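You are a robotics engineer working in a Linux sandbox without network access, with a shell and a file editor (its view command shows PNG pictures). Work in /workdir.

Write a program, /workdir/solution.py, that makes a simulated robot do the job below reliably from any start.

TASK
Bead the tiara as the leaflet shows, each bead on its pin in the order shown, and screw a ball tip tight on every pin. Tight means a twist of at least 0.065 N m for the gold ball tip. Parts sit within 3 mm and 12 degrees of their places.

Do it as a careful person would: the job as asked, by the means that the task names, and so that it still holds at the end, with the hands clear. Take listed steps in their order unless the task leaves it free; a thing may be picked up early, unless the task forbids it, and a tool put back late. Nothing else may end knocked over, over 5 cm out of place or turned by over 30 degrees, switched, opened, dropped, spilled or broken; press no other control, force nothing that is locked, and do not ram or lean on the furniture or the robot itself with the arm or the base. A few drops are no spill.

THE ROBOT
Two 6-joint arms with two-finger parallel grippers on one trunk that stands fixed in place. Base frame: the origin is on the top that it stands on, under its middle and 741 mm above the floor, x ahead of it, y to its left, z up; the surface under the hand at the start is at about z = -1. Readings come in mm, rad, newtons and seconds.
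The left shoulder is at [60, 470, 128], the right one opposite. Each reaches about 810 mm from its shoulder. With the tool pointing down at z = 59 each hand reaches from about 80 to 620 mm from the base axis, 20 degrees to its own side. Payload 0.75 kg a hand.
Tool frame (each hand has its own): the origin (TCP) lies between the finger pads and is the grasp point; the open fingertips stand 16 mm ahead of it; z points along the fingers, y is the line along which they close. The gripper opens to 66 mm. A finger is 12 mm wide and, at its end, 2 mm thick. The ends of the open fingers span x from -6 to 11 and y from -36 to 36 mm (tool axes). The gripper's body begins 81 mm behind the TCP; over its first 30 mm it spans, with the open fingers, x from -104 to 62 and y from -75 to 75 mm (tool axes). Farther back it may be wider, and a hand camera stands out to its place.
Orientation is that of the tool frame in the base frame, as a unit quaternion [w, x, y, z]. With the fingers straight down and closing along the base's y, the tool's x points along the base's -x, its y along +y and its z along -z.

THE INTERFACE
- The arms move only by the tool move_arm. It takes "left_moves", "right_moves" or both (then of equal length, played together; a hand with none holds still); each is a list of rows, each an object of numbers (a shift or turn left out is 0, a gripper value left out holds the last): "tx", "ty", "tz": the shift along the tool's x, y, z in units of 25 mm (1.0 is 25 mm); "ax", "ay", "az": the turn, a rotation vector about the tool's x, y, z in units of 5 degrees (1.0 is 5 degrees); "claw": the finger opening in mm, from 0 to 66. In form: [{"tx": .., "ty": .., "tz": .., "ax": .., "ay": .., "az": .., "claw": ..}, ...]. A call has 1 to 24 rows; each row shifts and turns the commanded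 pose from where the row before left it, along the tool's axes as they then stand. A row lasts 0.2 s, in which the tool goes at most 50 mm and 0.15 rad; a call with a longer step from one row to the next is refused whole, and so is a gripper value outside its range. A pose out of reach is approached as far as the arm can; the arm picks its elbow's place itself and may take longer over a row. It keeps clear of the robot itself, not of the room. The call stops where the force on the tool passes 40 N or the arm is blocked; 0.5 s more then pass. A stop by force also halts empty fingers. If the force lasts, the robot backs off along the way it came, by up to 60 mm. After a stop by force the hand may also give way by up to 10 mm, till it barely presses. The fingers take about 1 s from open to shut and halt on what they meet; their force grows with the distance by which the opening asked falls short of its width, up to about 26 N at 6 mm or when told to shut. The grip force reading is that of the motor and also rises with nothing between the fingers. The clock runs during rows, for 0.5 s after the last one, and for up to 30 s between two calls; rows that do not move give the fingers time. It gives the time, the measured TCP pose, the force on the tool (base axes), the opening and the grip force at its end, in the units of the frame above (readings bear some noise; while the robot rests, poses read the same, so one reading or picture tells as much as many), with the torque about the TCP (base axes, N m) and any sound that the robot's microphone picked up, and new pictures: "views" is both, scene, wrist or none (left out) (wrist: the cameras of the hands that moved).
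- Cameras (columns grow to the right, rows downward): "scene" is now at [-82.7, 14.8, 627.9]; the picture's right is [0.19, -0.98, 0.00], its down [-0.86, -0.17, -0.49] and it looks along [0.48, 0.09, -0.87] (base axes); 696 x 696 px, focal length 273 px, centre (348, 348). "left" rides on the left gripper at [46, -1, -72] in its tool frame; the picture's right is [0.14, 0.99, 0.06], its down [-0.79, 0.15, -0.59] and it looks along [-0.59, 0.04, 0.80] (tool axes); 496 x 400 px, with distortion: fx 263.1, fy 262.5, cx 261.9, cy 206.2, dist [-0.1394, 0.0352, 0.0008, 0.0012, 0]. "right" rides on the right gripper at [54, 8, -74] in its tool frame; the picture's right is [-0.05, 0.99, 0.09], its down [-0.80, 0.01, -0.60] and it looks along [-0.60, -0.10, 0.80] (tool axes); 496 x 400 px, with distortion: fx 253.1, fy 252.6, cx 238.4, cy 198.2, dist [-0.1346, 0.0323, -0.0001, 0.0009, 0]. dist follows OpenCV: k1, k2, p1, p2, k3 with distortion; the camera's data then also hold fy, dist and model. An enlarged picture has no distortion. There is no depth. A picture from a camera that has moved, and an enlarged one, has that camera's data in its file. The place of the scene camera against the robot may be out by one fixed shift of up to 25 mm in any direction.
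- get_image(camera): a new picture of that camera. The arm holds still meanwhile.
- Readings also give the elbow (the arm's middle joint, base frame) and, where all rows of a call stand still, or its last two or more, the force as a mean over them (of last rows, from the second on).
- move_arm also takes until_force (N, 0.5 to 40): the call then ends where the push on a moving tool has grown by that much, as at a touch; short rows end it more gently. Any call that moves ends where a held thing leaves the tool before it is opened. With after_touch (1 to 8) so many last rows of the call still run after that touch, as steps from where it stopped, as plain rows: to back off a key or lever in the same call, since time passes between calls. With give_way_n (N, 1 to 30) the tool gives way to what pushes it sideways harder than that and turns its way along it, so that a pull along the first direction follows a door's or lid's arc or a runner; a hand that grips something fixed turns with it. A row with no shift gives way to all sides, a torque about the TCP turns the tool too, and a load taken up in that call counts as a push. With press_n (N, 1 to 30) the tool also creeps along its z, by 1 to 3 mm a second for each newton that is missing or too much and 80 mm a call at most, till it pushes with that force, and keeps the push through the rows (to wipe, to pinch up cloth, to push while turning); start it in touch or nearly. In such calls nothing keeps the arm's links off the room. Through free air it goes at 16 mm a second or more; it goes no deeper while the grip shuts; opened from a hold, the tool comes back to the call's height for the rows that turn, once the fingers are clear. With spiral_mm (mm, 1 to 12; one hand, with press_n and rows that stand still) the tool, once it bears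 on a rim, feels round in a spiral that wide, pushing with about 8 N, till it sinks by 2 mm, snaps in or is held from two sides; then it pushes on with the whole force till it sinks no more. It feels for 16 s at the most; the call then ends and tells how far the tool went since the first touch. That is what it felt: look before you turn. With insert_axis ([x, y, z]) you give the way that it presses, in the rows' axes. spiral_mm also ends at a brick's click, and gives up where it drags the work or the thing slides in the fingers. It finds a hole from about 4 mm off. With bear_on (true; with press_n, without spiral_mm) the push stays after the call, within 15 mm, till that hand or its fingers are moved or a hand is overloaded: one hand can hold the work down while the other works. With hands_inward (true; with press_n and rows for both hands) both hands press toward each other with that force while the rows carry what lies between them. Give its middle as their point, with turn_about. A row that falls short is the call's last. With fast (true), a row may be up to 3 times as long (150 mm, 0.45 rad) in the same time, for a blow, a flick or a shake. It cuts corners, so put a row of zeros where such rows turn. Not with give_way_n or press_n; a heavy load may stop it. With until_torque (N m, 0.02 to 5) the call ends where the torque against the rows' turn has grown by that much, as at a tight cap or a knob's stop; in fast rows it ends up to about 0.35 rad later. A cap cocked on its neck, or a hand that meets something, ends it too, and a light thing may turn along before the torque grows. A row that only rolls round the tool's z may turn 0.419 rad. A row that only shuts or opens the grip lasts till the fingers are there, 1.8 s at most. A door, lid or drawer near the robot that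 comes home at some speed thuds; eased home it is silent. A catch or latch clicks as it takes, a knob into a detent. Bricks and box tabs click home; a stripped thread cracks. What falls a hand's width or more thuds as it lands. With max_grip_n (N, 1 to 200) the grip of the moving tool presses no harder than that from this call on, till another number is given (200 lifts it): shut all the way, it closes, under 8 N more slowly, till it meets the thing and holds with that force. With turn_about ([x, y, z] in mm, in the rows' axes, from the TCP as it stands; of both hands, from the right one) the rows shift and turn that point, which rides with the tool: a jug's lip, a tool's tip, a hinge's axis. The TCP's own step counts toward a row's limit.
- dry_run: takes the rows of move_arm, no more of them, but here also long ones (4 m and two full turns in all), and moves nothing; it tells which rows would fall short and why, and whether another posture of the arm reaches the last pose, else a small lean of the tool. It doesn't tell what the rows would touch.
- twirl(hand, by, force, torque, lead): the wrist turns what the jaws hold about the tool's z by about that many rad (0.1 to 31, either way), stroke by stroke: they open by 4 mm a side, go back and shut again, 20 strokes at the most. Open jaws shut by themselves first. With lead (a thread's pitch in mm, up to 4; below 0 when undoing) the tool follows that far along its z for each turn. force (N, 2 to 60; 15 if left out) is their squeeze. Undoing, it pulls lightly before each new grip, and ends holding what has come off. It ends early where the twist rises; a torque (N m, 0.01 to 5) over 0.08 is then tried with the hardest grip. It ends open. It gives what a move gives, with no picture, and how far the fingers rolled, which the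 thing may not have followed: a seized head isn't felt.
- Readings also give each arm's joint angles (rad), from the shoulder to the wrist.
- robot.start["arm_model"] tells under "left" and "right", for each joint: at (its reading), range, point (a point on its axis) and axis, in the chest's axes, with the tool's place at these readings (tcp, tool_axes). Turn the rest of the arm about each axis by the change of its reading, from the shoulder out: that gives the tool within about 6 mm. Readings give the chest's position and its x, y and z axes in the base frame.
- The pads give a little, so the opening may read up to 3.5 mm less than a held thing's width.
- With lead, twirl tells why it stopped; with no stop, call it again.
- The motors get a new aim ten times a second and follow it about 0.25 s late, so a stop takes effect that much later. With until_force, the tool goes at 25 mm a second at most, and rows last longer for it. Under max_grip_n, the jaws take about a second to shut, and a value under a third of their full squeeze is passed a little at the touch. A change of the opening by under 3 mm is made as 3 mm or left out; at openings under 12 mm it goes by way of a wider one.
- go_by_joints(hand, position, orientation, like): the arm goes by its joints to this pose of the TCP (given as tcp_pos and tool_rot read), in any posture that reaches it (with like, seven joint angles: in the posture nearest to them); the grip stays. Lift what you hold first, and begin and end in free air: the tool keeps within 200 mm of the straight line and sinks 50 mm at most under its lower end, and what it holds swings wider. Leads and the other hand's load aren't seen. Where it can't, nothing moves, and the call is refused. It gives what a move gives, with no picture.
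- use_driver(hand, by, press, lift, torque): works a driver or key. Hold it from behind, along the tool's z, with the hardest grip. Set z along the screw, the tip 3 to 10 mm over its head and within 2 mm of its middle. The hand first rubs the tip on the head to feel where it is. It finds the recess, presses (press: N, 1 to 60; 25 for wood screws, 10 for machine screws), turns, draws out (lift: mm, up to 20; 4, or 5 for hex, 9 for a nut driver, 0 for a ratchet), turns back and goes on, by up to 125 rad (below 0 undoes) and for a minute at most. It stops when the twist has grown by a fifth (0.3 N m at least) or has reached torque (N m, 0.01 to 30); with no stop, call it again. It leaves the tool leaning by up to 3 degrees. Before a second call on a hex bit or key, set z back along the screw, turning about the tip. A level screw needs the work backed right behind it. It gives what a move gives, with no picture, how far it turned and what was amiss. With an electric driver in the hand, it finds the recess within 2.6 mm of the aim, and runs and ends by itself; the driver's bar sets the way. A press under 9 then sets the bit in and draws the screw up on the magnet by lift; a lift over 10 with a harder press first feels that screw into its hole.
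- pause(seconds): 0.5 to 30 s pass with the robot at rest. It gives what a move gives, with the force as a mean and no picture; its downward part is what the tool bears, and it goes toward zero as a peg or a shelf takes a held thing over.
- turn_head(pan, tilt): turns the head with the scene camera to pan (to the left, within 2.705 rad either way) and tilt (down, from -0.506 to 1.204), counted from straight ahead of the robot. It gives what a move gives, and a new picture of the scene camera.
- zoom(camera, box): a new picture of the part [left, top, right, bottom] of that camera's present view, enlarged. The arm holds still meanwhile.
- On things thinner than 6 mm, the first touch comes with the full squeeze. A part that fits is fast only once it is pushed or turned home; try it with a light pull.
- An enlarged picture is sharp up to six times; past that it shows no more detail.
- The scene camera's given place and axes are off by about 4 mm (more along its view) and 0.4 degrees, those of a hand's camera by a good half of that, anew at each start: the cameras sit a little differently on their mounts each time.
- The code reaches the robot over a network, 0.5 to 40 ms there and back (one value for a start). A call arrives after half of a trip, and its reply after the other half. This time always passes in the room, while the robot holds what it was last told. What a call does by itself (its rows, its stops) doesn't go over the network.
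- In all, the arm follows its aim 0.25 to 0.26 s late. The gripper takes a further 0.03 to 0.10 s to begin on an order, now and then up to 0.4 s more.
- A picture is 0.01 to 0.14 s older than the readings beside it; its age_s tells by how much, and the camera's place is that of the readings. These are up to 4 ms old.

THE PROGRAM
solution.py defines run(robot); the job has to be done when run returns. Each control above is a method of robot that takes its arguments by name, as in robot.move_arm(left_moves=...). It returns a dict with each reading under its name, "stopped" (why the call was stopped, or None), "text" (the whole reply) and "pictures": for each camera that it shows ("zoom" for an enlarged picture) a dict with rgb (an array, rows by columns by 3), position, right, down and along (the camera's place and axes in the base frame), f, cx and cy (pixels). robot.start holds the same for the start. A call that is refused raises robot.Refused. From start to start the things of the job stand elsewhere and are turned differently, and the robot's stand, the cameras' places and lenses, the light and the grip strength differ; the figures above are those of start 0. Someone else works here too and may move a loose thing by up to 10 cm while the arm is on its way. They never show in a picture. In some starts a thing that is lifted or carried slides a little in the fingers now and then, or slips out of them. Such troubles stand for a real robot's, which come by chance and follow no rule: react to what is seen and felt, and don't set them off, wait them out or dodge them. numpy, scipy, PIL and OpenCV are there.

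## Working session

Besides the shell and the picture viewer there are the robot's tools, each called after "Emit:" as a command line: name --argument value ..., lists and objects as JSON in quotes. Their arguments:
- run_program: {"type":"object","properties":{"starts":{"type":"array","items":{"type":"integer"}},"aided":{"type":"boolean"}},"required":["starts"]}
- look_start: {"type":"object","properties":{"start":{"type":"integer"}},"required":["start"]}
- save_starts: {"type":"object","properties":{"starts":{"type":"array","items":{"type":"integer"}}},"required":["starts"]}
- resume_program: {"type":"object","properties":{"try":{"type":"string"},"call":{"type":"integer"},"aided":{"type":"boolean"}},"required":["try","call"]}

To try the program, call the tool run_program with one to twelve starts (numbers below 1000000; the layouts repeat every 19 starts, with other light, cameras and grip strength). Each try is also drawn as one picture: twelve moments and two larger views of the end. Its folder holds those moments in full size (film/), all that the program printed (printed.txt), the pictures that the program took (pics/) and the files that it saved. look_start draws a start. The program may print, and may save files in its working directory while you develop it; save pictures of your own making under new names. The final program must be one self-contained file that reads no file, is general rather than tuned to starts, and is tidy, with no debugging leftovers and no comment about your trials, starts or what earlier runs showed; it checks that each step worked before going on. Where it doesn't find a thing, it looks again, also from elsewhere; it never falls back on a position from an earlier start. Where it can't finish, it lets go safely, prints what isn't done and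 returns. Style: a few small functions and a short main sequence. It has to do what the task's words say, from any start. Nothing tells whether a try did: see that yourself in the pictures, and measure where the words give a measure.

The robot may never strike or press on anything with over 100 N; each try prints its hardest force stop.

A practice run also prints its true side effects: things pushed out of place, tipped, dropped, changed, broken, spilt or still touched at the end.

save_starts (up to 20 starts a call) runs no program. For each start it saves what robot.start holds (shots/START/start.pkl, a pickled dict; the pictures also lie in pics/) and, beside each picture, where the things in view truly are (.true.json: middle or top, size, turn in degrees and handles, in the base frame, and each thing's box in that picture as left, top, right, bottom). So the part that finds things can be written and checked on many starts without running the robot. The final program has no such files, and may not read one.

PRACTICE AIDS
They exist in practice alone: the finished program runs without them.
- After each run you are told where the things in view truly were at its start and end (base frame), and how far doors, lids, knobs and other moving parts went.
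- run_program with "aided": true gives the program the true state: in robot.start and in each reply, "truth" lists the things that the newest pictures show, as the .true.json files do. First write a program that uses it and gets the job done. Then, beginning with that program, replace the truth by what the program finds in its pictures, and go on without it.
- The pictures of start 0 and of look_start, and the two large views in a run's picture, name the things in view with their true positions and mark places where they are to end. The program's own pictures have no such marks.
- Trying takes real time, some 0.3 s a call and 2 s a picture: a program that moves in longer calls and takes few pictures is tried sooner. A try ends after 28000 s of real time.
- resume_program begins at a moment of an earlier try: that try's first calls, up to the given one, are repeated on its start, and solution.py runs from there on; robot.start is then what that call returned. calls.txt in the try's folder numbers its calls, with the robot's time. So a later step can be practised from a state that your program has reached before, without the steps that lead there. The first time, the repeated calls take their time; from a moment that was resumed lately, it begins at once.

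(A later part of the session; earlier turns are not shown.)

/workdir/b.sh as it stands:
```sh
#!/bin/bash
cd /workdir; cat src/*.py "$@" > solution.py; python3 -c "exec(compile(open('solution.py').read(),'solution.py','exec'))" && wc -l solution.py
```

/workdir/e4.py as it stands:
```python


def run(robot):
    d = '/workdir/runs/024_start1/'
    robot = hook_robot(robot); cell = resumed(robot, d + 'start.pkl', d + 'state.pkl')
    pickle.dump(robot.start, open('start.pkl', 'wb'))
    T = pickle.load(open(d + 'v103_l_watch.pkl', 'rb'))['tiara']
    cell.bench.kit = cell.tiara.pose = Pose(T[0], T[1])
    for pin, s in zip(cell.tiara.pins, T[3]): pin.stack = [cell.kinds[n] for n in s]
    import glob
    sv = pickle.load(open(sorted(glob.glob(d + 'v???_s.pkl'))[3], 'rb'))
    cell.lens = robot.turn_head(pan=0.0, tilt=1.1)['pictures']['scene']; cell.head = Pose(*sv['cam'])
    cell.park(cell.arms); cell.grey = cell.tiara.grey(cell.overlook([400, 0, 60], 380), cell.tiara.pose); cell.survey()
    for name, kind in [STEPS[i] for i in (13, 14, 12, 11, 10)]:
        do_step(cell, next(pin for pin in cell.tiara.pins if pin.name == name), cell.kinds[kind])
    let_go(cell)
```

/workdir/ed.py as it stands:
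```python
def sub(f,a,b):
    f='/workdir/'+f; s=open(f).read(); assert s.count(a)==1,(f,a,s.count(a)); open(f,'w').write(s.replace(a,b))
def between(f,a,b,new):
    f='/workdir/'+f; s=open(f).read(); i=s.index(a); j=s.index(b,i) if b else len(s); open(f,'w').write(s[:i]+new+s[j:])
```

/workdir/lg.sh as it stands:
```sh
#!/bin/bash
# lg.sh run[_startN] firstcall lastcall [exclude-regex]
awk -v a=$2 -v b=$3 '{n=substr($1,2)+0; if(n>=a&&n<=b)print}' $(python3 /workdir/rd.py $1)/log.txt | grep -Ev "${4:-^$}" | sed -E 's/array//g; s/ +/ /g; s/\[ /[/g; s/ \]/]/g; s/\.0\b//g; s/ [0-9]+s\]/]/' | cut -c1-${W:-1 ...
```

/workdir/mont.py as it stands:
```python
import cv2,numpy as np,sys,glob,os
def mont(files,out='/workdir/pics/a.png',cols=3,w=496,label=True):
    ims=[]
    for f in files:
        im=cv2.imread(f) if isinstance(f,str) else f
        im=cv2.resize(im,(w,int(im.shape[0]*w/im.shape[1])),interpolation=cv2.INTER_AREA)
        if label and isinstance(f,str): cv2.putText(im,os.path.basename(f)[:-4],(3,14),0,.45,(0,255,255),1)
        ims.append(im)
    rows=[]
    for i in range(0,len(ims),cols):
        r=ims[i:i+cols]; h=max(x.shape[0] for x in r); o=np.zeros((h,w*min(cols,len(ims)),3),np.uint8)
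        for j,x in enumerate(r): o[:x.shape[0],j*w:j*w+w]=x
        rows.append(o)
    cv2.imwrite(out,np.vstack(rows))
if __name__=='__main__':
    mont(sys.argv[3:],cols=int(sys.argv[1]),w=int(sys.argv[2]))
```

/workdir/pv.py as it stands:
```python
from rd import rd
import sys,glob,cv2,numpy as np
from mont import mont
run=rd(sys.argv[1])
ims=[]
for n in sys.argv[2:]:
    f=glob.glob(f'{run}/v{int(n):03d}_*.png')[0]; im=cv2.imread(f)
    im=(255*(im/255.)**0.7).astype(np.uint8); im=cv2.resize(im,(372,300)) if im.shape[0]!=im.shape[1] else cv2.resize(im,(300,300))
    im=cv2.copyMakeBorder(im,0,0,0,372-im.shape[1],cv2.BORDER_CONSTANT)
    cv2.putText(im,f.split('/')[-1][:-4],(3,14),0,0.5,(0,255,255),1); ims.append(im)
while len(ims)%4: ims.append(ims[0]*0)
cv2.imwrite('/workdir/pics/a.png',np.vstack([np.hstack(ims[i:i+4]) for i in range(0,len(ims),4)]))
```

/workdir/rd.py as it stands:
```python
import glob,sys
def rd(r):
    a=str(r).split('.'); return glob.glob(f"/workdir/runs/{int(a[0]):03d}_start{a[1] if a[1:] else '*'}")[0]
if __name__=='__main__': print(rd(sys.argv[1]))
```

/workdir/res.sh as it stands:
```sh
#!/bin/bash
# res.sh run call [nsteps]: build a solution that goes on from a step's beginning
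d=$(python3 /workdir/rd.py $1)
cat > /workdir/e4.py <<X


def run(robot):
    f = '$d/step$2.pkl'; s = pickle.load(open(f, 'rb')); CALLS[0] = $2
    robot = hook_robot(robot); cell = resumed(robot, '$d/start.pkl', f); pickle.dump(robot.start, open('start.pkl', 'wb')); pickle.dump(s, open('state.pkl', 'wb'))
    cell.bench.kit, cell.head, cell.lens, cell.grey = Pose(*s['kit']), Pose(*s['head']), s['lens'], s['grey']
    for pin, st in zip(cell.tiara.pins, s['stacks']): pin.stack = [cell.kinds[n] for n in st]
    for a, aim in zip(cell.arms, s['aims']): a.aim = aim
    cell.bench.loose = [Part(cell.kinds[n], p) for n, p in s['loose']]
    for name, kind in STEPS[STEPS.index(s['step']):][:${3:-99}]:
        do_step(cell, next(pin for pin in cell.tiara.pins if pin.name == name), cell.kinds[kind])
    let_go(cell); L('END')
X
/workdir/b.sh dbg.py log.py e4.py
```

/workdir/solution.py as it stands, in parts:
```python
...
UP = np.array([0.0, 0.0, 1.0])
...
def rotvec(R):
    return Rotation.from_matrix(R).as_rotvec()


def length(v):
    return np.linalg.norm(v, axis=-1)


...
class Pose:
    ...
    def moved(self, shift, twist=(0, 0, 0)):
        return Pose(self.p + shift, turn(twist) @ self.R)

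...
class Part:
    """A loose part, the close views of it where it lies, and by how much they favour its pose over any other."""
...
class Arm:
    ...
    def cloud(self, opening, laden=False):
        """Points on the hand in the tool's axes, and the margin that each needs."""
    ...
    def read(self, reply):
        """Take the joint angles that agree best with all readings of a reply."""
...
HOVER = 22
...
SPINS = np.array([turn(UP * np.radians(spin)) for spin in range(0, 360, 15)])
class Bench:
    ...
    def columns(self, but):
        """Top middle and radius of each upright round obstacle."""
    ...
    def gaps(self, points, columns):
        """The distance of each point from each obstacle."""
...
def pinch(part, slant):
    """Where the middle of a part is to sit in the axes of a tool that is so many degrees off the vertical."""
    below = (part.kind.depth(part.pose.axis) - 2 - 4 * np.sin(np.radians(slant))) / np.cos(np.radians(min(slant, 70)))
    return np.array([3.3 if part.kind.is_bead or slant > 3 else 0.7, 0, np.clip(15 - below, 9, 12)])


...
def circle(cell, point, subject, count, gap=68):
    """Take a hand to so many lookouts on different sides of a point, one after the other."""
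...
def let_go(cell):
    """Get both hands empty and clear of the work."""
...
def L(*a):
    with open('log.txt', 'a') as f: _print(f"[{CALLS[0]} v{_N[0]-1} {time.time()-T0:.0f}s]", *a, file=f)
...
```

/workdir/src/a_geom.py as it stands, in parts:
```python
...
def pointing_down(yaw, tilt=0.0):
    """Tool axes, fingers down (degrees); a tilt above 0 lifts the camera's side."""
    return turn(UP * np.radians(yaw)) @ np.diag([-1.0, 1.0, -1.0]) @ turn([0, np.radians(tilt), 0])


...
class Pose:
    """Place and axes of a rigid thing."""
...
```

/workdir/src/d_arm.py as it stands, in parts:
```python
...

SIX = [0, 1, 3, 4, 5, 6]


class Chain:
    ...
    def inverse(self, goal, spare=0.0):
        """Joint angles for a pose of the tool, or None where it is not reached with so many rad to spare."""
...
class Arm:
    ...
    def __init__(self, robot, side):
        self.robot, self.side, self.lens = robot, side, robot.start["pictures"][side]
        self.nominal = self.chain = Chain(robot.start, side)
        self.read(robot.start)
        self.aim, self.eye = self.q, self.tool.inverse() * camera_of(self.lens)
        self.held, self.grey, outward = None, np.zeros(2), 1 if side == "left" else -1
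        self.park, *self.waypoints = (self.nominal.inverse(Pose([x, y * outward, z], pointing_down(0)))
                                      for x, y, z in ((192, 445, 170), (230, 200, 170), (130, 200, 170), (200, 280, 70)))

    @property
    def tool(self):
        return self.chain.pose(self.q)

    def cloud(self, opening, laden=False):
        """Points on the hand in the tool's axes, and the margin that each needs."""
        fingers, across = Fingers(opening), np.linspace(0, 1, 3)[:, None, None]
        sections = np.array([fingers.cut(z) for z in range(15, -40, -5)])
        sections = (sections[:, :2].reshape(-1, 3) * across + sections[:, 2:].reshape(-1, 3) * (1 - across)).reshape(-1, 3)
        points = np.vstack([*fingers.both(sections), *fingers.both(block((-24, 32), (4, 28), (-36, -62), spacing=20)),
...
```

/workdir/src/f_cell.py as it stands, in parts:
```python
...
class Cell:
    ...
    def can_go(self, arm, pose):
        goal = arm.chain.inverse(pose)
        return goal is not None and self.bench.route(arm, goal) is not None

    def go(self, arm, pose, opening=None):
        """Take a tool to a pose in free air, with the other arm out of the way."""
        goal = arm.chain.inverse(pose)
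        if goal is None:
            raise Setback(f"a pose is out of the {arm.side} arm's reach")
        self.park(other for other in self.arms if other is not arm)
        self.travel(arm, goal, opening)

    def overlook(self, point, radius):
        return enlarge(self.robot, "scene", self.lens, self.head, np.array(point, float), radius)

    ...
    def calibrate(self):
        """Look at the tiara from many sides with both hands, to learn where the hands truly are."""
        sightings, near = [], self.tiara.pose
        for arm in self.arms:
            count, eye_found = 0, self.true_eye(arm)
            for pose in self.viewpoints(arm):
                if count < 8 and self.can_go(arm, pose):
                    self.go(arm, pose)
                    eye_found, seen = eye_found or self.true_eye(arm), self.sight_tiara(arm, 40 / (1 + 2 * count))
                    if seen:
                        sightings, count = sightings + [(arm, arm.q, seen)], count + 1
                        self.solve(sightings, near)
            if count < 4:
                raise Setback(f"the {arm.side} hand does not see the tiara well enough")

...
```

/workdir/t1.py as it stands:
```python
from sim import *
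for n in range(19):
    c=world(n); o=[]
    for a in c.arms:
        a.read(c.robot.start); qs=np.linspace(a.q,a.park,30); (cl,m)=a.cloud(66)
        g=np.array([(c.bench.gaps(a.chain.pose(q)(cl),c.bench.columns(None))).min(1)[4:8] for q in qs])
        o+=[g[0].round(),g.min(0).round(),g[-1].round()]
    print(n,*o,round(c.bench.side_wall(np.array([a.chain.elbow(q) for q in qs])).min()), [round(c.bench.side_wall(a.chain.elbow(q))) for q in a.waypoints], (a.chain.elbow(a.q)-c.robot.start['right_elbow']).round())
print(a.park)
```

```bash
cd /workdir && python3 - <<'E'
from ed import *
between('src/d_arm.py','        self.held, self.grey, outward','    @property\n    def tool','''        self.held, self.grey, outward = None, np.zeros(2), [1, 1 if side == "left" else -1, 1]
        self.park, *self.waypoints = (self.nominal.inverse(Pose(point, pointing_down(0))) for point in [PARK[side], *WAYPOINTS * outward])

''')
sub('src/d_arm.py','SIX = [0, 1, 3, 4, 5, 6]\n','''SIX = [0, 1, 3, 4, 5, 6]  # which of the seven readings belong to real joints
PARK = {"left": (170, 390, 170), "right": (192, -445, 170)}
WAYPOINTS = np.array([(230, 200, 170), (130, 200, 170), (200, 280, 70)])
''')
E
timeout 200 python3 t1.py | cut -c1-75 & (timeout 500 python3 sim.py 13 1 | cut -c1-1500); wait
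```

```text
0 [199. 142. 227. 275.] [199.  73. 227. 275.] [263. 129. 334. 317.] [303. 3
1 [195.  99. 185. 341.] [195.  83. 185. 315.] [265. 121. 330. 317.] [192. 3
2 [166. 163. 190. 211.] [166.  41. 186. 211.] [278. 149. 352. 317.] [164. 4
3 [157. -33. 158. 339.] [157. -33. 158. 315.] [233.  97. 298. 317.] [169. 2
4 [311. 132. 296. 343.] [311. 132. 296. 316.] [355. 228. 437. 317.] [192. 3
5 [199. 130. 213. 279.] [199.  58. 213. 279.] [243. 101. 308. 317.] [219. 3
6 [256.  84. 247. 282.] [256.  73. 247. 282.] [272. 138. 341. 317.] [219. 2
7 [140.  -7. 104. 345.] [140. -18. 104. 316.] [194.  40. 246. 317.] [ 82. 2
8 [195. 156. 222. 274.] [195. 113. 222. 274.] [319. 190. 397. 317.] [212. 4
9 [219. 151. 237. 209.] [219.  76. 233. 209.] [323. 206. 400. 317.] [ 72. 4
10 [177. 125. 202. 272.] [177.  53. 202. 272.] [275. 140. 342. 317.] [217. 
11 [151. 133. 172. 269.] [151.  64. 172. 269.] [280. 142. 351. 317.] [139. 
12 [199.  57. 195. 342.] [199.  57. 195. 315.] [290. 152. 361. 317.] [195. 
13 [118. -75.  36. 490.] [104. -75.  36. 317.] [169.  10. 220. 317.] [255. 
14 [171.  88. 195. 272.] [171.  45. 195. 272.] [315. 193. 389. 317.] [193. 
15 [241.  49. 234. 381.] [241.  49. 234. 317.] [295. 160. 366. 317.] [244. 
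16 [256.  85. 244. 280.] [256.  79. 244. 280.] [297. 168. 372. 317.] [167. 
17 [247. 121. 253. 283.] [247. 115. 253. 283.] [362. 238. 447. 317.] [173. 
18 [146. -42. 120. 420.] [143. -43. 120. 317.] [207.  58. 265. 317.] [190. 
[ 0.19 -0.77  2.39  0.    1.52  0.19]
== layout 13 [213.51  91.53   3.  ] 0.98 17 25
purp:L-0(14) | blue:<sf-2,4> <sf-2,4> LX-66(7) down[210,80,19;90] <sf4,4> R-66(3) down[230,60,22;8] <sf4,4> L-0(11) 33s | red :L-0(13) | red :<sf4,4> <sf1,3> R0(13) 11s | blue:RX-102(9) down[210,80,19;90] <sf4,4> L-54(2) 10s | whit:<sf4,4> R0(13) | whit:L0(13) | whit:L0(13) | red :L0(6) | blue:L-72(2) down[210,80,22;16] L-0(14) | ball:<sf2,4> <sf2,4> L24(1) down[210,80,19;0] L-0(13) arc90 30s | ball:<sf4,4> <sf3,4> R0(13) arc75 10s | ball:R0(11) arc270 | ball:<sf4,4> <sf0,3> LX47(7) <sf2,4> down[210,80,19;84] L42(12) down[210,80,19;0] L-0(8) arc270 44s | ball:L-42(9) down[210,80,19;0] L-0(8) arc270
time 161
== layout 1 [314.18 102.47   1.29] 0.95 17 46
purp:L-0(15) | blue:L-60(6) down[230,20,10;8] L0(14) | red :L0(2) | red :R0(25) | blue:R-54(4) | whit:L6(9) | whit:L0(11) | whit:L0(4) | red :R18(12) | blue:L-60(1) | ball:L-0(12) arc75 | ball:<sf-5,4> R-72(22) down[230,20,8;16] R0(13) arc75 | ball:L102(1) down[230,20,7;106] L54(8) down[230,20,8;8] R0(9) arc270 9s | ball:L0(7) arc270 | ball:R-30(12) down[230,20,7;0] L0(12) arc270
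time 40
```

```bash
cd /workdir && python3 - <<'E'
from ed import *
sub('src/f_cell.py','''                if count < 8 and self.can_go(arm, pose):
                    self.go(arm, pose)
''','''                if count < 8 and self.gets_to(arm, pose):
''')
sub('src/f_cell.py','''    def overlook(self''','''    def gets_to(self, arm, pose):
        """Go to a pose that can be done without; tells whether that worked."""
        try:
            self.go(arm, pose)
        except Setback:
            return False
        return True

    def overlook(self''')
E
./b.sh dbg.py log.py
```

```text
1580 solution.py
```

Emit:
run_program --starts '[13]' --aided true

```text
start 13: the program crashed; ended at 759 s after 400 calls; force stops 0; side effects: none; picture: runs/029_start13/film.png
truly, at the start (base frame, mm): large purple bead middle [159.0, 233.0, 12.0], turned 23.0 degrees; white bead middle [67.0, 196.0, 9.0], turned 158.0 degrees; red bead middle [124.0, 181.0, 11.0], turned -102.0 degrees; long blue bead middle [129.0, 29.0, 10.0], turned 52.0 degrees; red bead middle [96.0, 61.0, 11.0], turned -36.0 degrees; white bead middle [269.0, -179.0, 9.0], turned -100.0 degrees; red bead middle [239.0, -123.0, 11.0], turned 21.0 degrees; white bead middle [247.0, 204.0, 9.0], turned 177.0 degrees; long blue bead middle [47.0, 240.0, -1.0], turned -134.0 degrees; long blue bead middle [219.0, 403.0, -2.0], turned 46.0 degrees; gold ball tip middle [336.0, 366.0, -1.0], turned -90.0 degrees; gold ball tip middle [307.0, -67.0, 10.0], turned 147.0 degrees; gold ball tip middle [45.0, 289.0, -1.0], turned -103.0 degrees; gold ball tip middle [116.0, -167.0, 10.0], turned 138.0 degrees; gold ball tip middle [153.0, 381.0, -1.0], turned -31.0 degrees; green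 bead middle [103.0, 321.0, 11.0], turned -87.0 degrees
truly, at the end (base frame, mm): large purple bead middle [146.0, 88.0, 31.0], turned 25.0 degrees; red bead middle [155.0, 126.0, 30.0], turned -179.0 degrees; long blue bead middle [192.0, 28.0, 31.0], turned 112.0 degrees; red bead middle [145.0, 89.0, 62.0], turned -126.0 degrees; white bead middle [159.0, 51.0, 44.0], turned -54.0 degrees; red bead middle [159.0, 51.0, 30.0], turned 57.0 degrees; white bead middle [155.0, 127.0, 44.0], turned 99.0 degrees; long blue bead middle [146.0, 89.0, 79.0], turned -53.0 degrees; long blue bead middle [185.0, 154.0, 31.0], turned 157.0 degrees; gold ball tip middle [336.0, 366.0, -1.0], turned -90.0 degrees; gold ball tip middle [307.0, -67.0, 10.0], turned 147.0 degrees; gold ball tip middle [45.0, 289.0, -1.0], turned -103.0 degrees; gold ball tip middle [116.0, -167.0, 10.0], turned 138.0 degrees; gold ball tip middle [155.0, 385.0, -1.0], turned -33.0 degrees; green bead middle [103.0, 321.0, 11.0], turned -87.0 degrees; tiara band middle [197.0, 91.0, 48.0], turned -87.0 degrees
[362] ball tip for the left inner pin: the ball tip is not in the fingers
[381] ball tip for the left inner pin: the ball tip is not in the fingers
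[400] ball tip for the left inner pin: the ball tip is not in the fingers
same setback thrice
```

```bash
cd /workdir; W=170 ./lg.sh 29 0 400 'top|slide|enter|tiara|learn' | head -70; W=170 ./lg.sh 29 350 400
```

```text
[47 v17] calibrated [205.94 91.27 5.63] 0.993 [0.7 0.1 -0.6 -0.9 2.2 0.7] [0.9 0.3 0.1 -2.4 1.5 -4.9]
[55 v24] survey [('yell', 177, -145, 13), ('red ', 230, -124, 15), ('red ', 116, 181, 15), ('red ', 87, 61, 15), ('blue', 40, 241, 1), ('ball', 109, -168, 13), ('blue', 1
[55 v24] STEP purple bead centre
[59 v26] plan left tilt 0 phi 0 open 31 direct 
[65 v27] take True (([3.2, 0. , 8.7]), 20, 32.4)
[67 v28] held 0.83 [3.2 0.1 8.8] moved [0. 0.1 0.1] lean 1 az -96 true[7.4 0.5 -2.1] tilt 1 yaw 23
[77 v29] STEP blue bead left outer
[83 v31] plan left tilt 19 phi -66 open 23 stage 
[89 v32] take True (([2.9, 0. , 10.6]), 11.8, 32.9)
[92 v33] held 0.99 [2.7 0.2 10.5] moved [-0.1 0.2 -0.1] lean 17 az -135 true[5.9 0.4 -3.1] tilt 160 yaw -112
[96 v33] set down [209.5 80.1 26.6] lean 16 az -136
[100 v35] plan left tilt 0 phi 0 open 23 direct 
[106 v36] take True (([4.1, 0. , 9.4]), 11.8, 32.9)
[108 v37] held 0.92 [3.9 0.2 9.4] moved [-0.2 0.2 -0.1] lean 0 az 84 true[6.8 0.8 -2.9] tilt 180 yaw 157
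[118 v38] STEP red bead left inner
[122 v40] plan left tilt 0 phi 0 open 27 direct 
[128 v41] take True (([2.5, -0. , 8.5]), 16.2, 33)
[130 v42] held 0.83 [2.6 0.2 8.3] moved [0.2 0.2 -0.2] lean 1 az -130 true[6.9 0.6 -3.6] tilt 0 yaw -178
[140 v43] STEP red bead right inner
[145 v45] plan right tilt 0 phi 0 open 27 direct 
[151 v46] take True (([2.7, 0. , 9.]), 16, 33.3)
[153 v47] held 0.91 [2.9 -0.1 8.6] moved [0.2 -0.1 -0.3] lean 0 az 106 true[6.7 1.3 -3.4] tilt 0 yaw 57
[163 v48] STEP blue bead right outer
[167 v50] plan right tilt -12 phi 73 open 29 stage CROSS
[173 v51] take True (([4.5, 0. , 11.2]), 20, 32.9)
[175 v52] held 1.09 [4.3 -0.2 10.4] moved [-0.2 -0.2 -0.8] lean 89 az -88 true[6.7 0.2 -3.4] tilt 92 yaw 179
[179 v52] set down [210.9 78.2 25.7] lean 89 az -88
[184 v54] plan left tilt 22 phi -66 open 23 stage 
[190 v55] take True (([3.1, -0. , 10.3]), 11.8, 33.1)
[192 v56] held 1.11 [3.1 0.2 10.5] moved [0.1 0.2 0.2] lean 9 az -118 true[6.3 0.5 -2.8] tilt 171 yaw 83
[196 v56] set down [211.3 80.4 27.3] lean 9 az -121
[200 v58] plan left tilt 0 phi 0 open 23 direct 
[206 v59] take True (([2.2, -0. , 8.3]), 12.2, 32.6)
[208 v60] held 0.95 [2.5 0.2 8.8] moved [0.3 0.2 0.4] lean 1 az -8 true[7.2 0.7 -2.3] tilt 180 yaw 112
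[218 v61] STEP white bead right inner
[223 v63] plan right tilt 0 phi 0 open 20 direct 
[229 v64] take True (([2.9, -0. , 9.4]), 13.2, 32.9)
[231 v65] held 1.06 [2.9 -0.1 9.] moved [0. -0.1 -0.4] lean 1 az 133 true[6.3 1.2 -3.7] tilt 1 yaw -54
[241 v66] STEP white bead centre
[247 v68] plan left tilt 0 phi 0 open 24 direct 
[253 v69] take True (([2.8, 0. , 10.5]), 13.2, 33.1)
[255 v70] held 0.72 [2.9 0.2 10.1] moved [0.1 0.2 -0.5] lean 0 az -14 true[7.1 -0.4 -3.7] tilt 0 yaw 173
[265 v71] STEP white bead left inner
[269 v73] plan left tilt 0 phi 0 open 24 direct 
[275 v74] take True (([3.2, -0. , 10.6]), 13.5, 32.9)
[277 v75] held 0.65 [3.2 0.1 10.5] moved [-0. 0.1 -0.1] lean 0 az -94 true[7.5 0.6 -2.9] tilt 0 yaw 101
[287 v76] STEP red bead centre
[291 v78] plan left tilt 0 phi 0 open 27 direct 
[298 v79] take True (([1.8, -0. , 9.6]), 16.5, 32.9)
[300 v80] held 0.88 [2. 0.3 9.2] moved [0.3 0.3 -0.4] lean 1 az -110 true[7.4 0.1 -3.7] tilt 0 yaw -126
[310 v81] STEP blue bead centre
[314 v83] plan left tilt 24 phi -75 open 29 stage CROSS
[320 v84] take True (([3.6, 0. , 11.1]), 20, 33)
[323 v85] held 1.15 [3.4 0.2 10.9] moved [-0.3 0.2 -0.2] lean 92 az -29 true[6.6 -0. -2.5] tilt 91 yaw 15
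[327 v85] set down [210.6 80.5 24.9] lean 91 az -29
[331 v87] plan right tilt -40 phi 48 open 23 direct 
[338 v88] take True (([3.3, 0. , 11.4]), 11.8, 33.4)
[341 v89] held 0.87 [3.8 -0.1 11.4] moved [0.6 -0.1 0.] lean 1 az 177 true[5.9 1.6 -4.2] tilt 2 yaw -53
[351 v90] STEP ball tip left inner
[356 v92] plan left tilt 24 phi 24 open 19 stage 
[357 v92] reply: left hand out of reach, approached as far as the arm can: row 8 (row 8: the arm would meet the robot's body; short by 5 mm and 0.122 rad) | left joints a
[359 v93] reply: left hand out of reach, approached as far as the arm can: row 3 (row 3: the arm would meet the robot's body; short by 6 mm and 0.052 rad) | left joints a
[360 v93] reply: left hand out of reach, approached as far as the arm can: row 2 (row 2: the arm would meet the robot's body; short by 4 mm and 0.017 rad) | left joints a
[362 v93] !! ball tip for the left inner pin: the ball tip is not in the fingers
[371 v100] survey [('yell', 177, -145, 13), ('ball', 109, -168, 13), ('ball', 146, 385, 1), ('ball', 37, 289, 1), ('ball', 301, -67, 13), ('ball', 330, 368, 1), ('gree', 
[375 v102] plan left tilt 24 phi 24 open 19 stage 
[376 v102] reply: left hand out of reach, approached as far as the arm can: row 8 (row 8: the arm would meet the robot's body; short by 4 mm and 0.087 rad) | left joints 
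[378 v103] reply: left hand out of reach, approached as far as the arm can: row 3 (row 3: the arm would meet the robot's body; short by 6 mm and 0.052 rad) | left joints 
[379 v103] reply: left hand out of reach, approached as far as the arm can: row 3 (row 3: the arm would meet the robot's body; short by 9 mm and 0.035 rad) | left joints 
[381 v103] !! ball tip for the left inner pin: the ball tip is not in the fingers
[350 v90] top (([-0.5, 0.6, 0.]), 'in tool', ([2.7, -0.7, 12.8])) 0.68 true[6.9 1.9 -2.5] tilt 0 yaw -53
[351 v90] STEP ball tip left inner
[354 v91] learn ball 0.62 [147.5 380.4 1.7] lean 0 az 0 lead 0.23 true[5.5 0.6 -2.7] tilt 0 yaw -31
[356 v92] learn ball 0.65 [148.1 380.2 1.3] lean 0 az 0 lead 0.85 true[4.9 0.8 -2.3] tilt 0 yaw -31
[356 v92] plan left tilt 24 phi 24 open 19 stage 
[357 v92] reply: left hand out of reach, approached as far as the arm can: row 8 (row 8: the arm would meet the robot's body; short by 5 mm and 0.122 rad) | left joints a
[358 v93] learn ball 0.97 [148.1 380. 1.6] lean 0 az 0 lead 1.17 true[4.9 1. -2.6] tilt 0 yaw -31
[359 v93] reply: left hand out of reach, approached as far as the arm can: row 3 (row 3: the arm would meet the robot's body; short by 6 mm and 0.052 rad) | left joints a
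[360 v93] reply: left hand out of reach, approached as far as the arm can: row 2 (row 2: the arm would meet the robot's body; short by 4 mm and 0.017 rad) | left joints a
[362 v93] !! ball tip for the left inner pin: the ball tip is not in the fingers
[371 v100] survey [('yell', 177, -145, 13), ('ball', 109, -168, 13), ('ball', 146, 385, 1), ('ball', 37, 289, 1), ('ball', 301, -67, 13), ('ball', 330, 368, 1), ('gree', 
[373 v101] learn ball 0.61 [147.7 381. 1.5] lean 0 az 0 lead 0.21 true[5.3 0. -2.5] tilt 0 yaw -31
[375 v102] learn ball 0.62 [148.2 380.1 1.7] lean 0 az 0 lead 0.88 true[4.8 0.9 -2.7] tilt 0 yaw -31
[375 v102] plan left tilt 24 phi 24 open 19 stage 
[376 v102] reply: left hand out of reach, approached as far as the arm can: row 8 (row 8: the arm would meet the robot's body; short by 4 mm and 0.087 rad) | left joints 
[377 v103] learn ball 0.97 [148. 380.1 1.7] lean 0 az 0 lead 1.18 true[5. 0.9 -2.7] tilt 0 yaw -31
[378 v103] reply: left hand out of reach, approached as far as the arm can: row 3 (row 3: the arm would meet the robot's body; short by 6 mm and 0.052 rad) | left joints 
[379 v103] reply: left hand out of reach, approached as far as the arm can: row 3 (row 3: the arm would meet the robot's body; short by 9 mm and 0.035 rad) | left joints 
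[381 v103] !! ball tip for the left inner pin: the ball tip is not in the fingers
[390 v110] survey [('yell', 177, -145, 13), ('ball', 109, -168, 13), ('ball', 146, 385, 1), ('ball', 37, 289, 1), ('ball', 301, -67, 13), ('ball', 330, 368, 1), ('gree', 
[392 v111] learn ball 0.60 [147.6 380.8 1.6] lean 0 az 0 lead 0.18 true[5.4 0.2 -2.6] tilt 0 yaw -31
[394 v112] learn ball 0.59 [148.3 380.4 1.3] lean 0 az 0 lead 0.82 true[4.7 0.6 -2.3] tilt 0 yaw -31
[394 v112] plan left tilt 24 phi 24 open 19 stage 
[395 v112] reply: left hand out of reach, approached as far as the arm can: row 8 (row 8: the arm would meet the robot's body; short by 5 mm and 0.122 rad) | left joints 
[396 v113] learn ball 0.96 [148.3 380.2 1.6] lean 0 az 0 lead 1.16 true[4.7 0.8 -2.6] tilt 0 yaw -31
[397 v113] reply: left hand out of reach, approached as far as the arm can: row 3 (row 3: the arm would meet the robot's body; short by 6 mm and 0.052 rad) | left joints 
[398 v113] reply: left hand out of reach, approached as far as the arm can: row 3 (row 3: the arm would meet the robot's body; short by 7 mm and 0.035 rad) | left joints 
[400 v113] !! ball tip for the left inner pin: the ball tip is not in the fingers
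```

```bash
cd /workdir && python3 pv.py 29 91 92 93 103; grep -m2 "reply" runs/029_start13/log.txt; ls runs/029_start13/*.pkl | grep step; ls runs/029_start13/film; python3 mont.py 1 1488 pics/a.png; python3 - <<'E'
import cv2,numpy as np,glob
a=cv2.imread('pics/a.png'); f=sorted(glob.glob('runs/029_start13/film/*.png')); b=cv2.imread(f[-1]); b=cv2.resize(b,(1488,int(b.shape[0]*1488/b.shape[1]))); cv2.imwrite('pics/a.png',np.vstack([a,b]))
E
```

```text
[357 v92 826s]    reply: left hand out of reach, approached as far as the arm can: row 8 (row 8: the arm would meet the robot's body; short by 5.0 mm and 0.122 rad) | left joints allow a turn about the tool's z of: [0.175, -1.047]
[359 v93 830s]    reply: left hand out of reach, approached as far as the arm can: row 3 (row 3: the arm would meet the robot's body; short by 6.0 mm and 0.052 rad) | left joints allow a turn about the tool's z of: [0.0, -0.873]
runs/029_start13/step118.pkl
runs/029_start13/step140.pkl
runs/029_start13/step163.pkl
runs/029_start13/step218.pkl
runs/029_start13/step241.pkl
runs/029_start13/step265.pkl
runs/029_start13/step287.pkl
runs/029_start13/step310.pkl
runs/029_start13/step351.pkl
runs/029_start13/step55.pkl
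runs/029_start13/step77.pkl
00_0s.png
01_23s.png
02_53s.png
03_108s.png
04_141s.png
05_186s.png
06_231s.png
07_289s.png
08_362s.png
09_503s.png
10_624s.png
11_759s.png
```

View /workdir/pics/a.png

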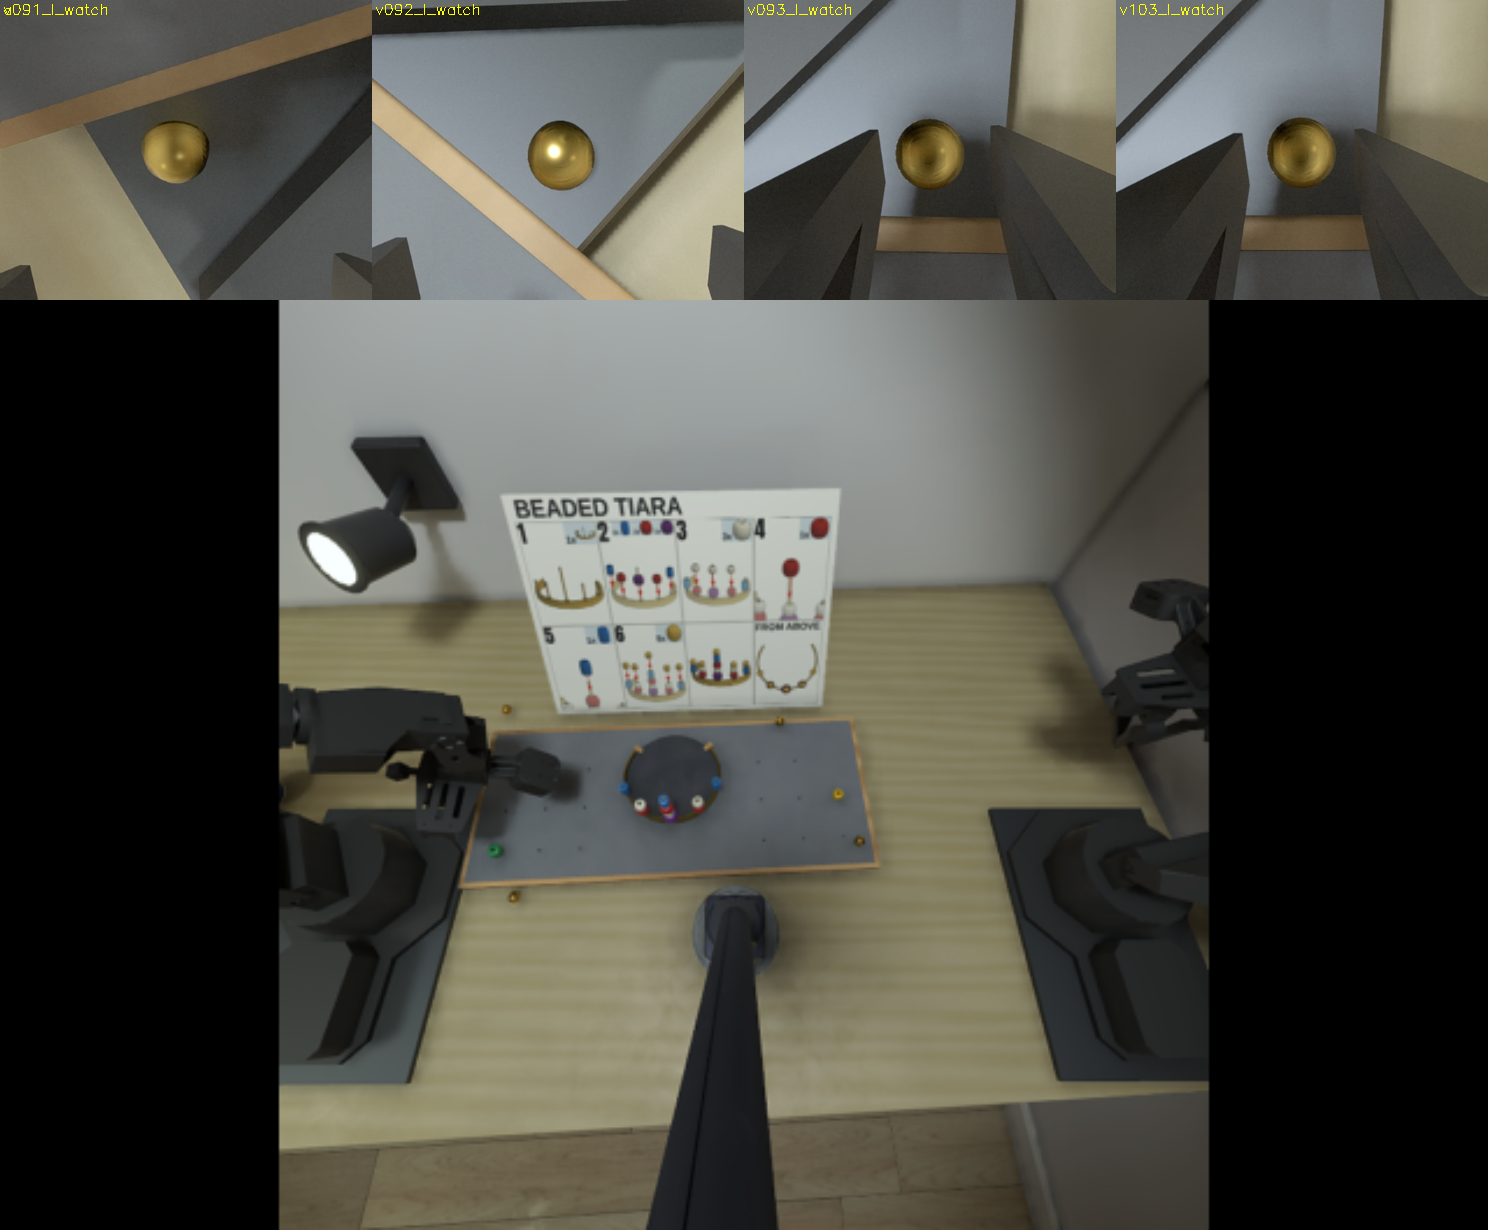

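```bash
cd /workdir && ./res.sh 29 351 0 && python3 - <<'E'
s=open('solution.py').read()
s=s.replace("    let_go(cell); L('END')","""    arm = cell.arms[0]; part = Part(cell.kinds['ball tip'], [148.1, 380.1, 1.6]); cell.bench.loose = [p for p in cell.bench.loose if length(p.pose.p - part.pose.p) > 15]
    next(circle(cell, part.pose.p, part, 1)); out = []
    (cloud, margin), columns = arm.cloud(19), cell.bench.columns(None)
    for tilt in range(-48, 49, 12):
        point = pinch(part, abs(tilt))
        for i, R in enumerate(SPINS @ pointing_down(0, tilt)):
            pose = Pose(part.pose.p - R @ point, R); q, h = arm.chain.inverse(pose), arm.chain.inverse(pose.moved(UP * HOVER))
            if q is None or h is None: continue
            g = (cell.bench.gaps(pose(cloud), columns) - margin).min(1)
            if g[-4] < -25: continue
            via = np.r_[arm.q[:5], h[5]]
            qs = [*np.linspace(arm.aim, via, 6), *np.linspace(via, h, 8)[1:], q]; ps = [arm.nominal.pose(x) for x in qs]
            steps = [a.inverse() * b for a, b in zip(ps, ps[1:])]
            rows = [dict(zip(("tx", "ty", "tz", "ax", "ay", "az"), np.r_[s.p / 25, np.degrees(rotvec(s.R)) / 5].tolist()), claw=19.0) for s in steps]
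            t = time.time(); r = REAL.dry_run(left_moves=rows)
            if not out: L(r)
            L(tilt, i * 15, q.round(2), 'mount', g[-4:-2].round(), 'other', np.sort(g[1:-4])[:1].round(), round(time.time() - t, 1), r['text'][:330]); out.append((q, r['text']))
    pickle.dump(out, open('dry.pkl', 'wb'))""").replace("    f = '/workdir/runs","    REAL = robot; f = '/workdir/runs")
open('solution.py','w').write(s)
E
grep -n "REAL = " solution.py | cut -c1-100
```

```text
1592 solution.py
1584:    REAL = robot; f = '/workdir/runs/029_start13/step351.pkl'; s = pickle.load(open(f, 'rb')); 
```

Emit:
resume_program --try "029_start13" --call 351 --aided true

```text
start 13: the program crashed; ended at 686 s after 3 calls; force stops 0; side effects: none; picture: runs/030_start13/film.png
truly, at the start (base frame, mm): large purple bead middle [159.0, 233.0, 12.0], turned 23.0 degrees; white bead middle [67.0, 196.0, 9.0], turned 158.0 degrees; red bead middle [124.0, 181.0, 11.0], turned -102.0 degrees; long blue bead middle [129.0, 29.0, 10.0], turned 52.0 degrees; red bead middle [96.0, 61.0, 11.0], turned -36.0 degrees; white bead middle [269.0, -179.0, 9.0], turned -100.0 degrees; red bead middle [239.0, -123.0, 11.0], turned 21.0 degrees; white bead middle [247.0, 204.0, 9.0], turned 177.0 degrees; long blue bead middle [47.0, 240.0, -1.0], turned -134.0 degrees; long blue bead middle [219.0, 403.0, -2.0], turned 46.0 degrees; gold ball tip middle [336.0, 366.0, -1.0], turned -90.0 degrees; gold ball tip middle [307.0, -67.0, 10.0], turned 147.0 degrees; gold ball tip middle [45.0, 289.0, -1.0], turned -103.0 degrees; gold ball tip middle [116.0, -167.0, 10.0], turned 138.0 degrees; gold ball tip middle [153.0, 381.0, -1.0], turned -31.0 degrees;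 green bead middle [103.0, 321.0, 11.0], turned -87.0 degrees
truly, at the end (base frame, mm): large purple bead middle [146.0, 88.0, 31.0], turned 25.0 degrees; red bead middle [155.0, 126.0, 30.0], turned -179.0 degrees; long blue bead middle [192.0, 28.0, 31.0], turned 112.0 degrees; red bead middle [145.0, 89.0, 62.0], turned -126.0 degrees; white bead middle [159.0, 51.0, 44.0], turned -54.0 degrees; red bead middle [159.0, 51.0, 30.0], turned 57.0 degrees; white bead middle [155.0, 127.0, 44.0], turned 99.0 degrees; long blue bead middle [146.0, 89.0, 79.0], turned -53.0 degrees; long blue bead middle [185.0, 154.0, 31.0], turned 157.0 degrees; gold ball tip middle [336.0, 366.0, -1.0], turned -90.0 degrees; gold ball tip middle [307.0, -67.0, 10.0], turned 147.0 degrees; gold ball tip middle [45.0, 289.0, -1.0], turned -103.0 degrees; gold ball tip middle [116.0, -167.0, 10.0], turned 138.0 degrees; green bead middle [103.0, 321.0, 11.0], turned -87.0 degrees; tiara band middle [197.0, 91.0, 48.0], turned -87.0 degrees; tiara bead board middle [189.0, 90.0, 4.0], turned -87.0 degrees
Traceback (most recent call last):
  File "solution.py", line 1593, in run
    next(circle(cell, part.pose.p, part, 1)); out = []
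    ~~~~^^^^^^^^^^^^^^^^^^^^^^^^^^^^^^^^^^^^
  File "solution.py", line 1009, in circle
    cell.go(arm, pose, 45)
    ~~~~~~~^^^^^^^^^^^^^^^
  File "solution.py", line 801, in go
    self.travel(arm, goal, opening)
    ~~~~~~~~~~~^^^^^^^^^^^^^^^^^^^^
  File "solution.py", line 784, in travel
    raise Setback(f"the {arm.side} arm falls short of its goal")
<run_path>.Setback: the left arm falls short of its goal
```

```bash
cd /workdir; cut -c1-300 runs/030_start13/log.txt; sed -i 's/    next(circle(cell, part.pose.p, part, 1)); out = \[\]/    cell.go(arm, Pose([220, 300, 70], pointing_down(0)), 19); out = []/' solution.py
```

```text
[353 v-1 577s]    reply: left hand out of reach, approached as far as the arm can: row 14 (row 14: the arm would meet the robot's body; short by 15.0 mm and 0.0 rad) | left joints allow a turn about the tool's z of: [0.0, -0.349]
[354 v-1 578s]    reply: left hand out of reach, approached as far as the arm can: row 2 (row 2: the arm would meet the robot's body; short by 14.0 mm and 0.017 rad) | left joints allow a turn about the tool's z of: [0.0, -0.349]
```

Emit:
resume_program --try "029_start13" --call 351 --aided true

```text
start 13: the program ran to its end; ended at 688 s after 52 calls; force stops 0; side effects: none; picture: runs/031_start13/film.png
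truly, at the start (base frame, mm): large purple bead middle [159.0, 233.0, 12.0], turned 23.0 degrees; white bead middle [67.0, 196.0, 9.0], turned 158.0 degrees; red bead middle [124.0, 181.0, 11.0], turned -102.0 degrees; long blue bead middle [129.0, 29.0, 10.0], turned 52.0 degrees; red bead middle [96.0, 61.0, 11.0], turned -36.0 degrees; white bead middle [269.0, -179.0, 9.0], turned -100.0 degrees; red bead middle [239.0, -123.0, 11.0], turned 21.0 degrees; white bead middle [247.0, 204.0, 9.0], turned 177.0 degrees; long blue bead middle [47.0, 240.0, -1.0], turned -134.0 degrees; long blue bead middle [219.0, 403.0, -2.0], turned 46.0 degrees; gold ball tip middle [336.0, 366.0, -1.0], turned -90.0 degrees; gold ball tip middle [307.0, -67.0, 10.0], turned 147.0 degrees; gold ball tip middle [45.0, 289.0, -1.0], turned -103.0 degrees; gold ball tip middle [116.0, -167.0, 10.0], turned 138.0 degrees; gold ball tip middle [153.0, 381.0, -1.0], turned -31.0 degrees; green bead middle [103.0, 321.0, 11.0], turned -87.0 degrees
truly, at the end (base frame, mm): large purple bead middle [146.0, 88.0, 31.0], turned 25.0 degrees; red bead middle [155.0, 126.0, 30.0], turned -179.0 degrees; long blue bead middle [192.0, 28.0, 31.0], turned 112.0 degrees; red bead middle [145.0, 89.0, 62.0], turned -126.0 degrees; white bead middle [159.0, 51.0, 44.0], turned -54.0 degrees; red bead middle [159.0, 51.0, 30.0], turned 57.0 degrees; white bead middle [155.0, 127.0, 44.0], turned 99.0 degrees; long blue bead middle [146.0, 89.0, 79.0], turned -53.0 degrees; long blue bead middle [185.0, 154.0, 31.0], turned 157.0 degrees; gold ball tip middle [336.0, 366.0, -1.0], turned -90.0 degrees; gold ball tip middle [307.0, -67.0, 10.0], turned 147.0 degrees; gold ball tip middle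 [45.0, 289.0, -1.0], turned -103.0 degrees; gold ball tip middle [116.0, -167.0, 10.0], turned 138.0 degrees; gold ball tip middle [153.0, 381.0, -1.0], turned -31.0 degrees; green bead middle [103.0, 321.0, 11.0], turned -87.0 degrees; tiara band middle [197.0, 91.0, 48.0], turned -87.0 degrees
```

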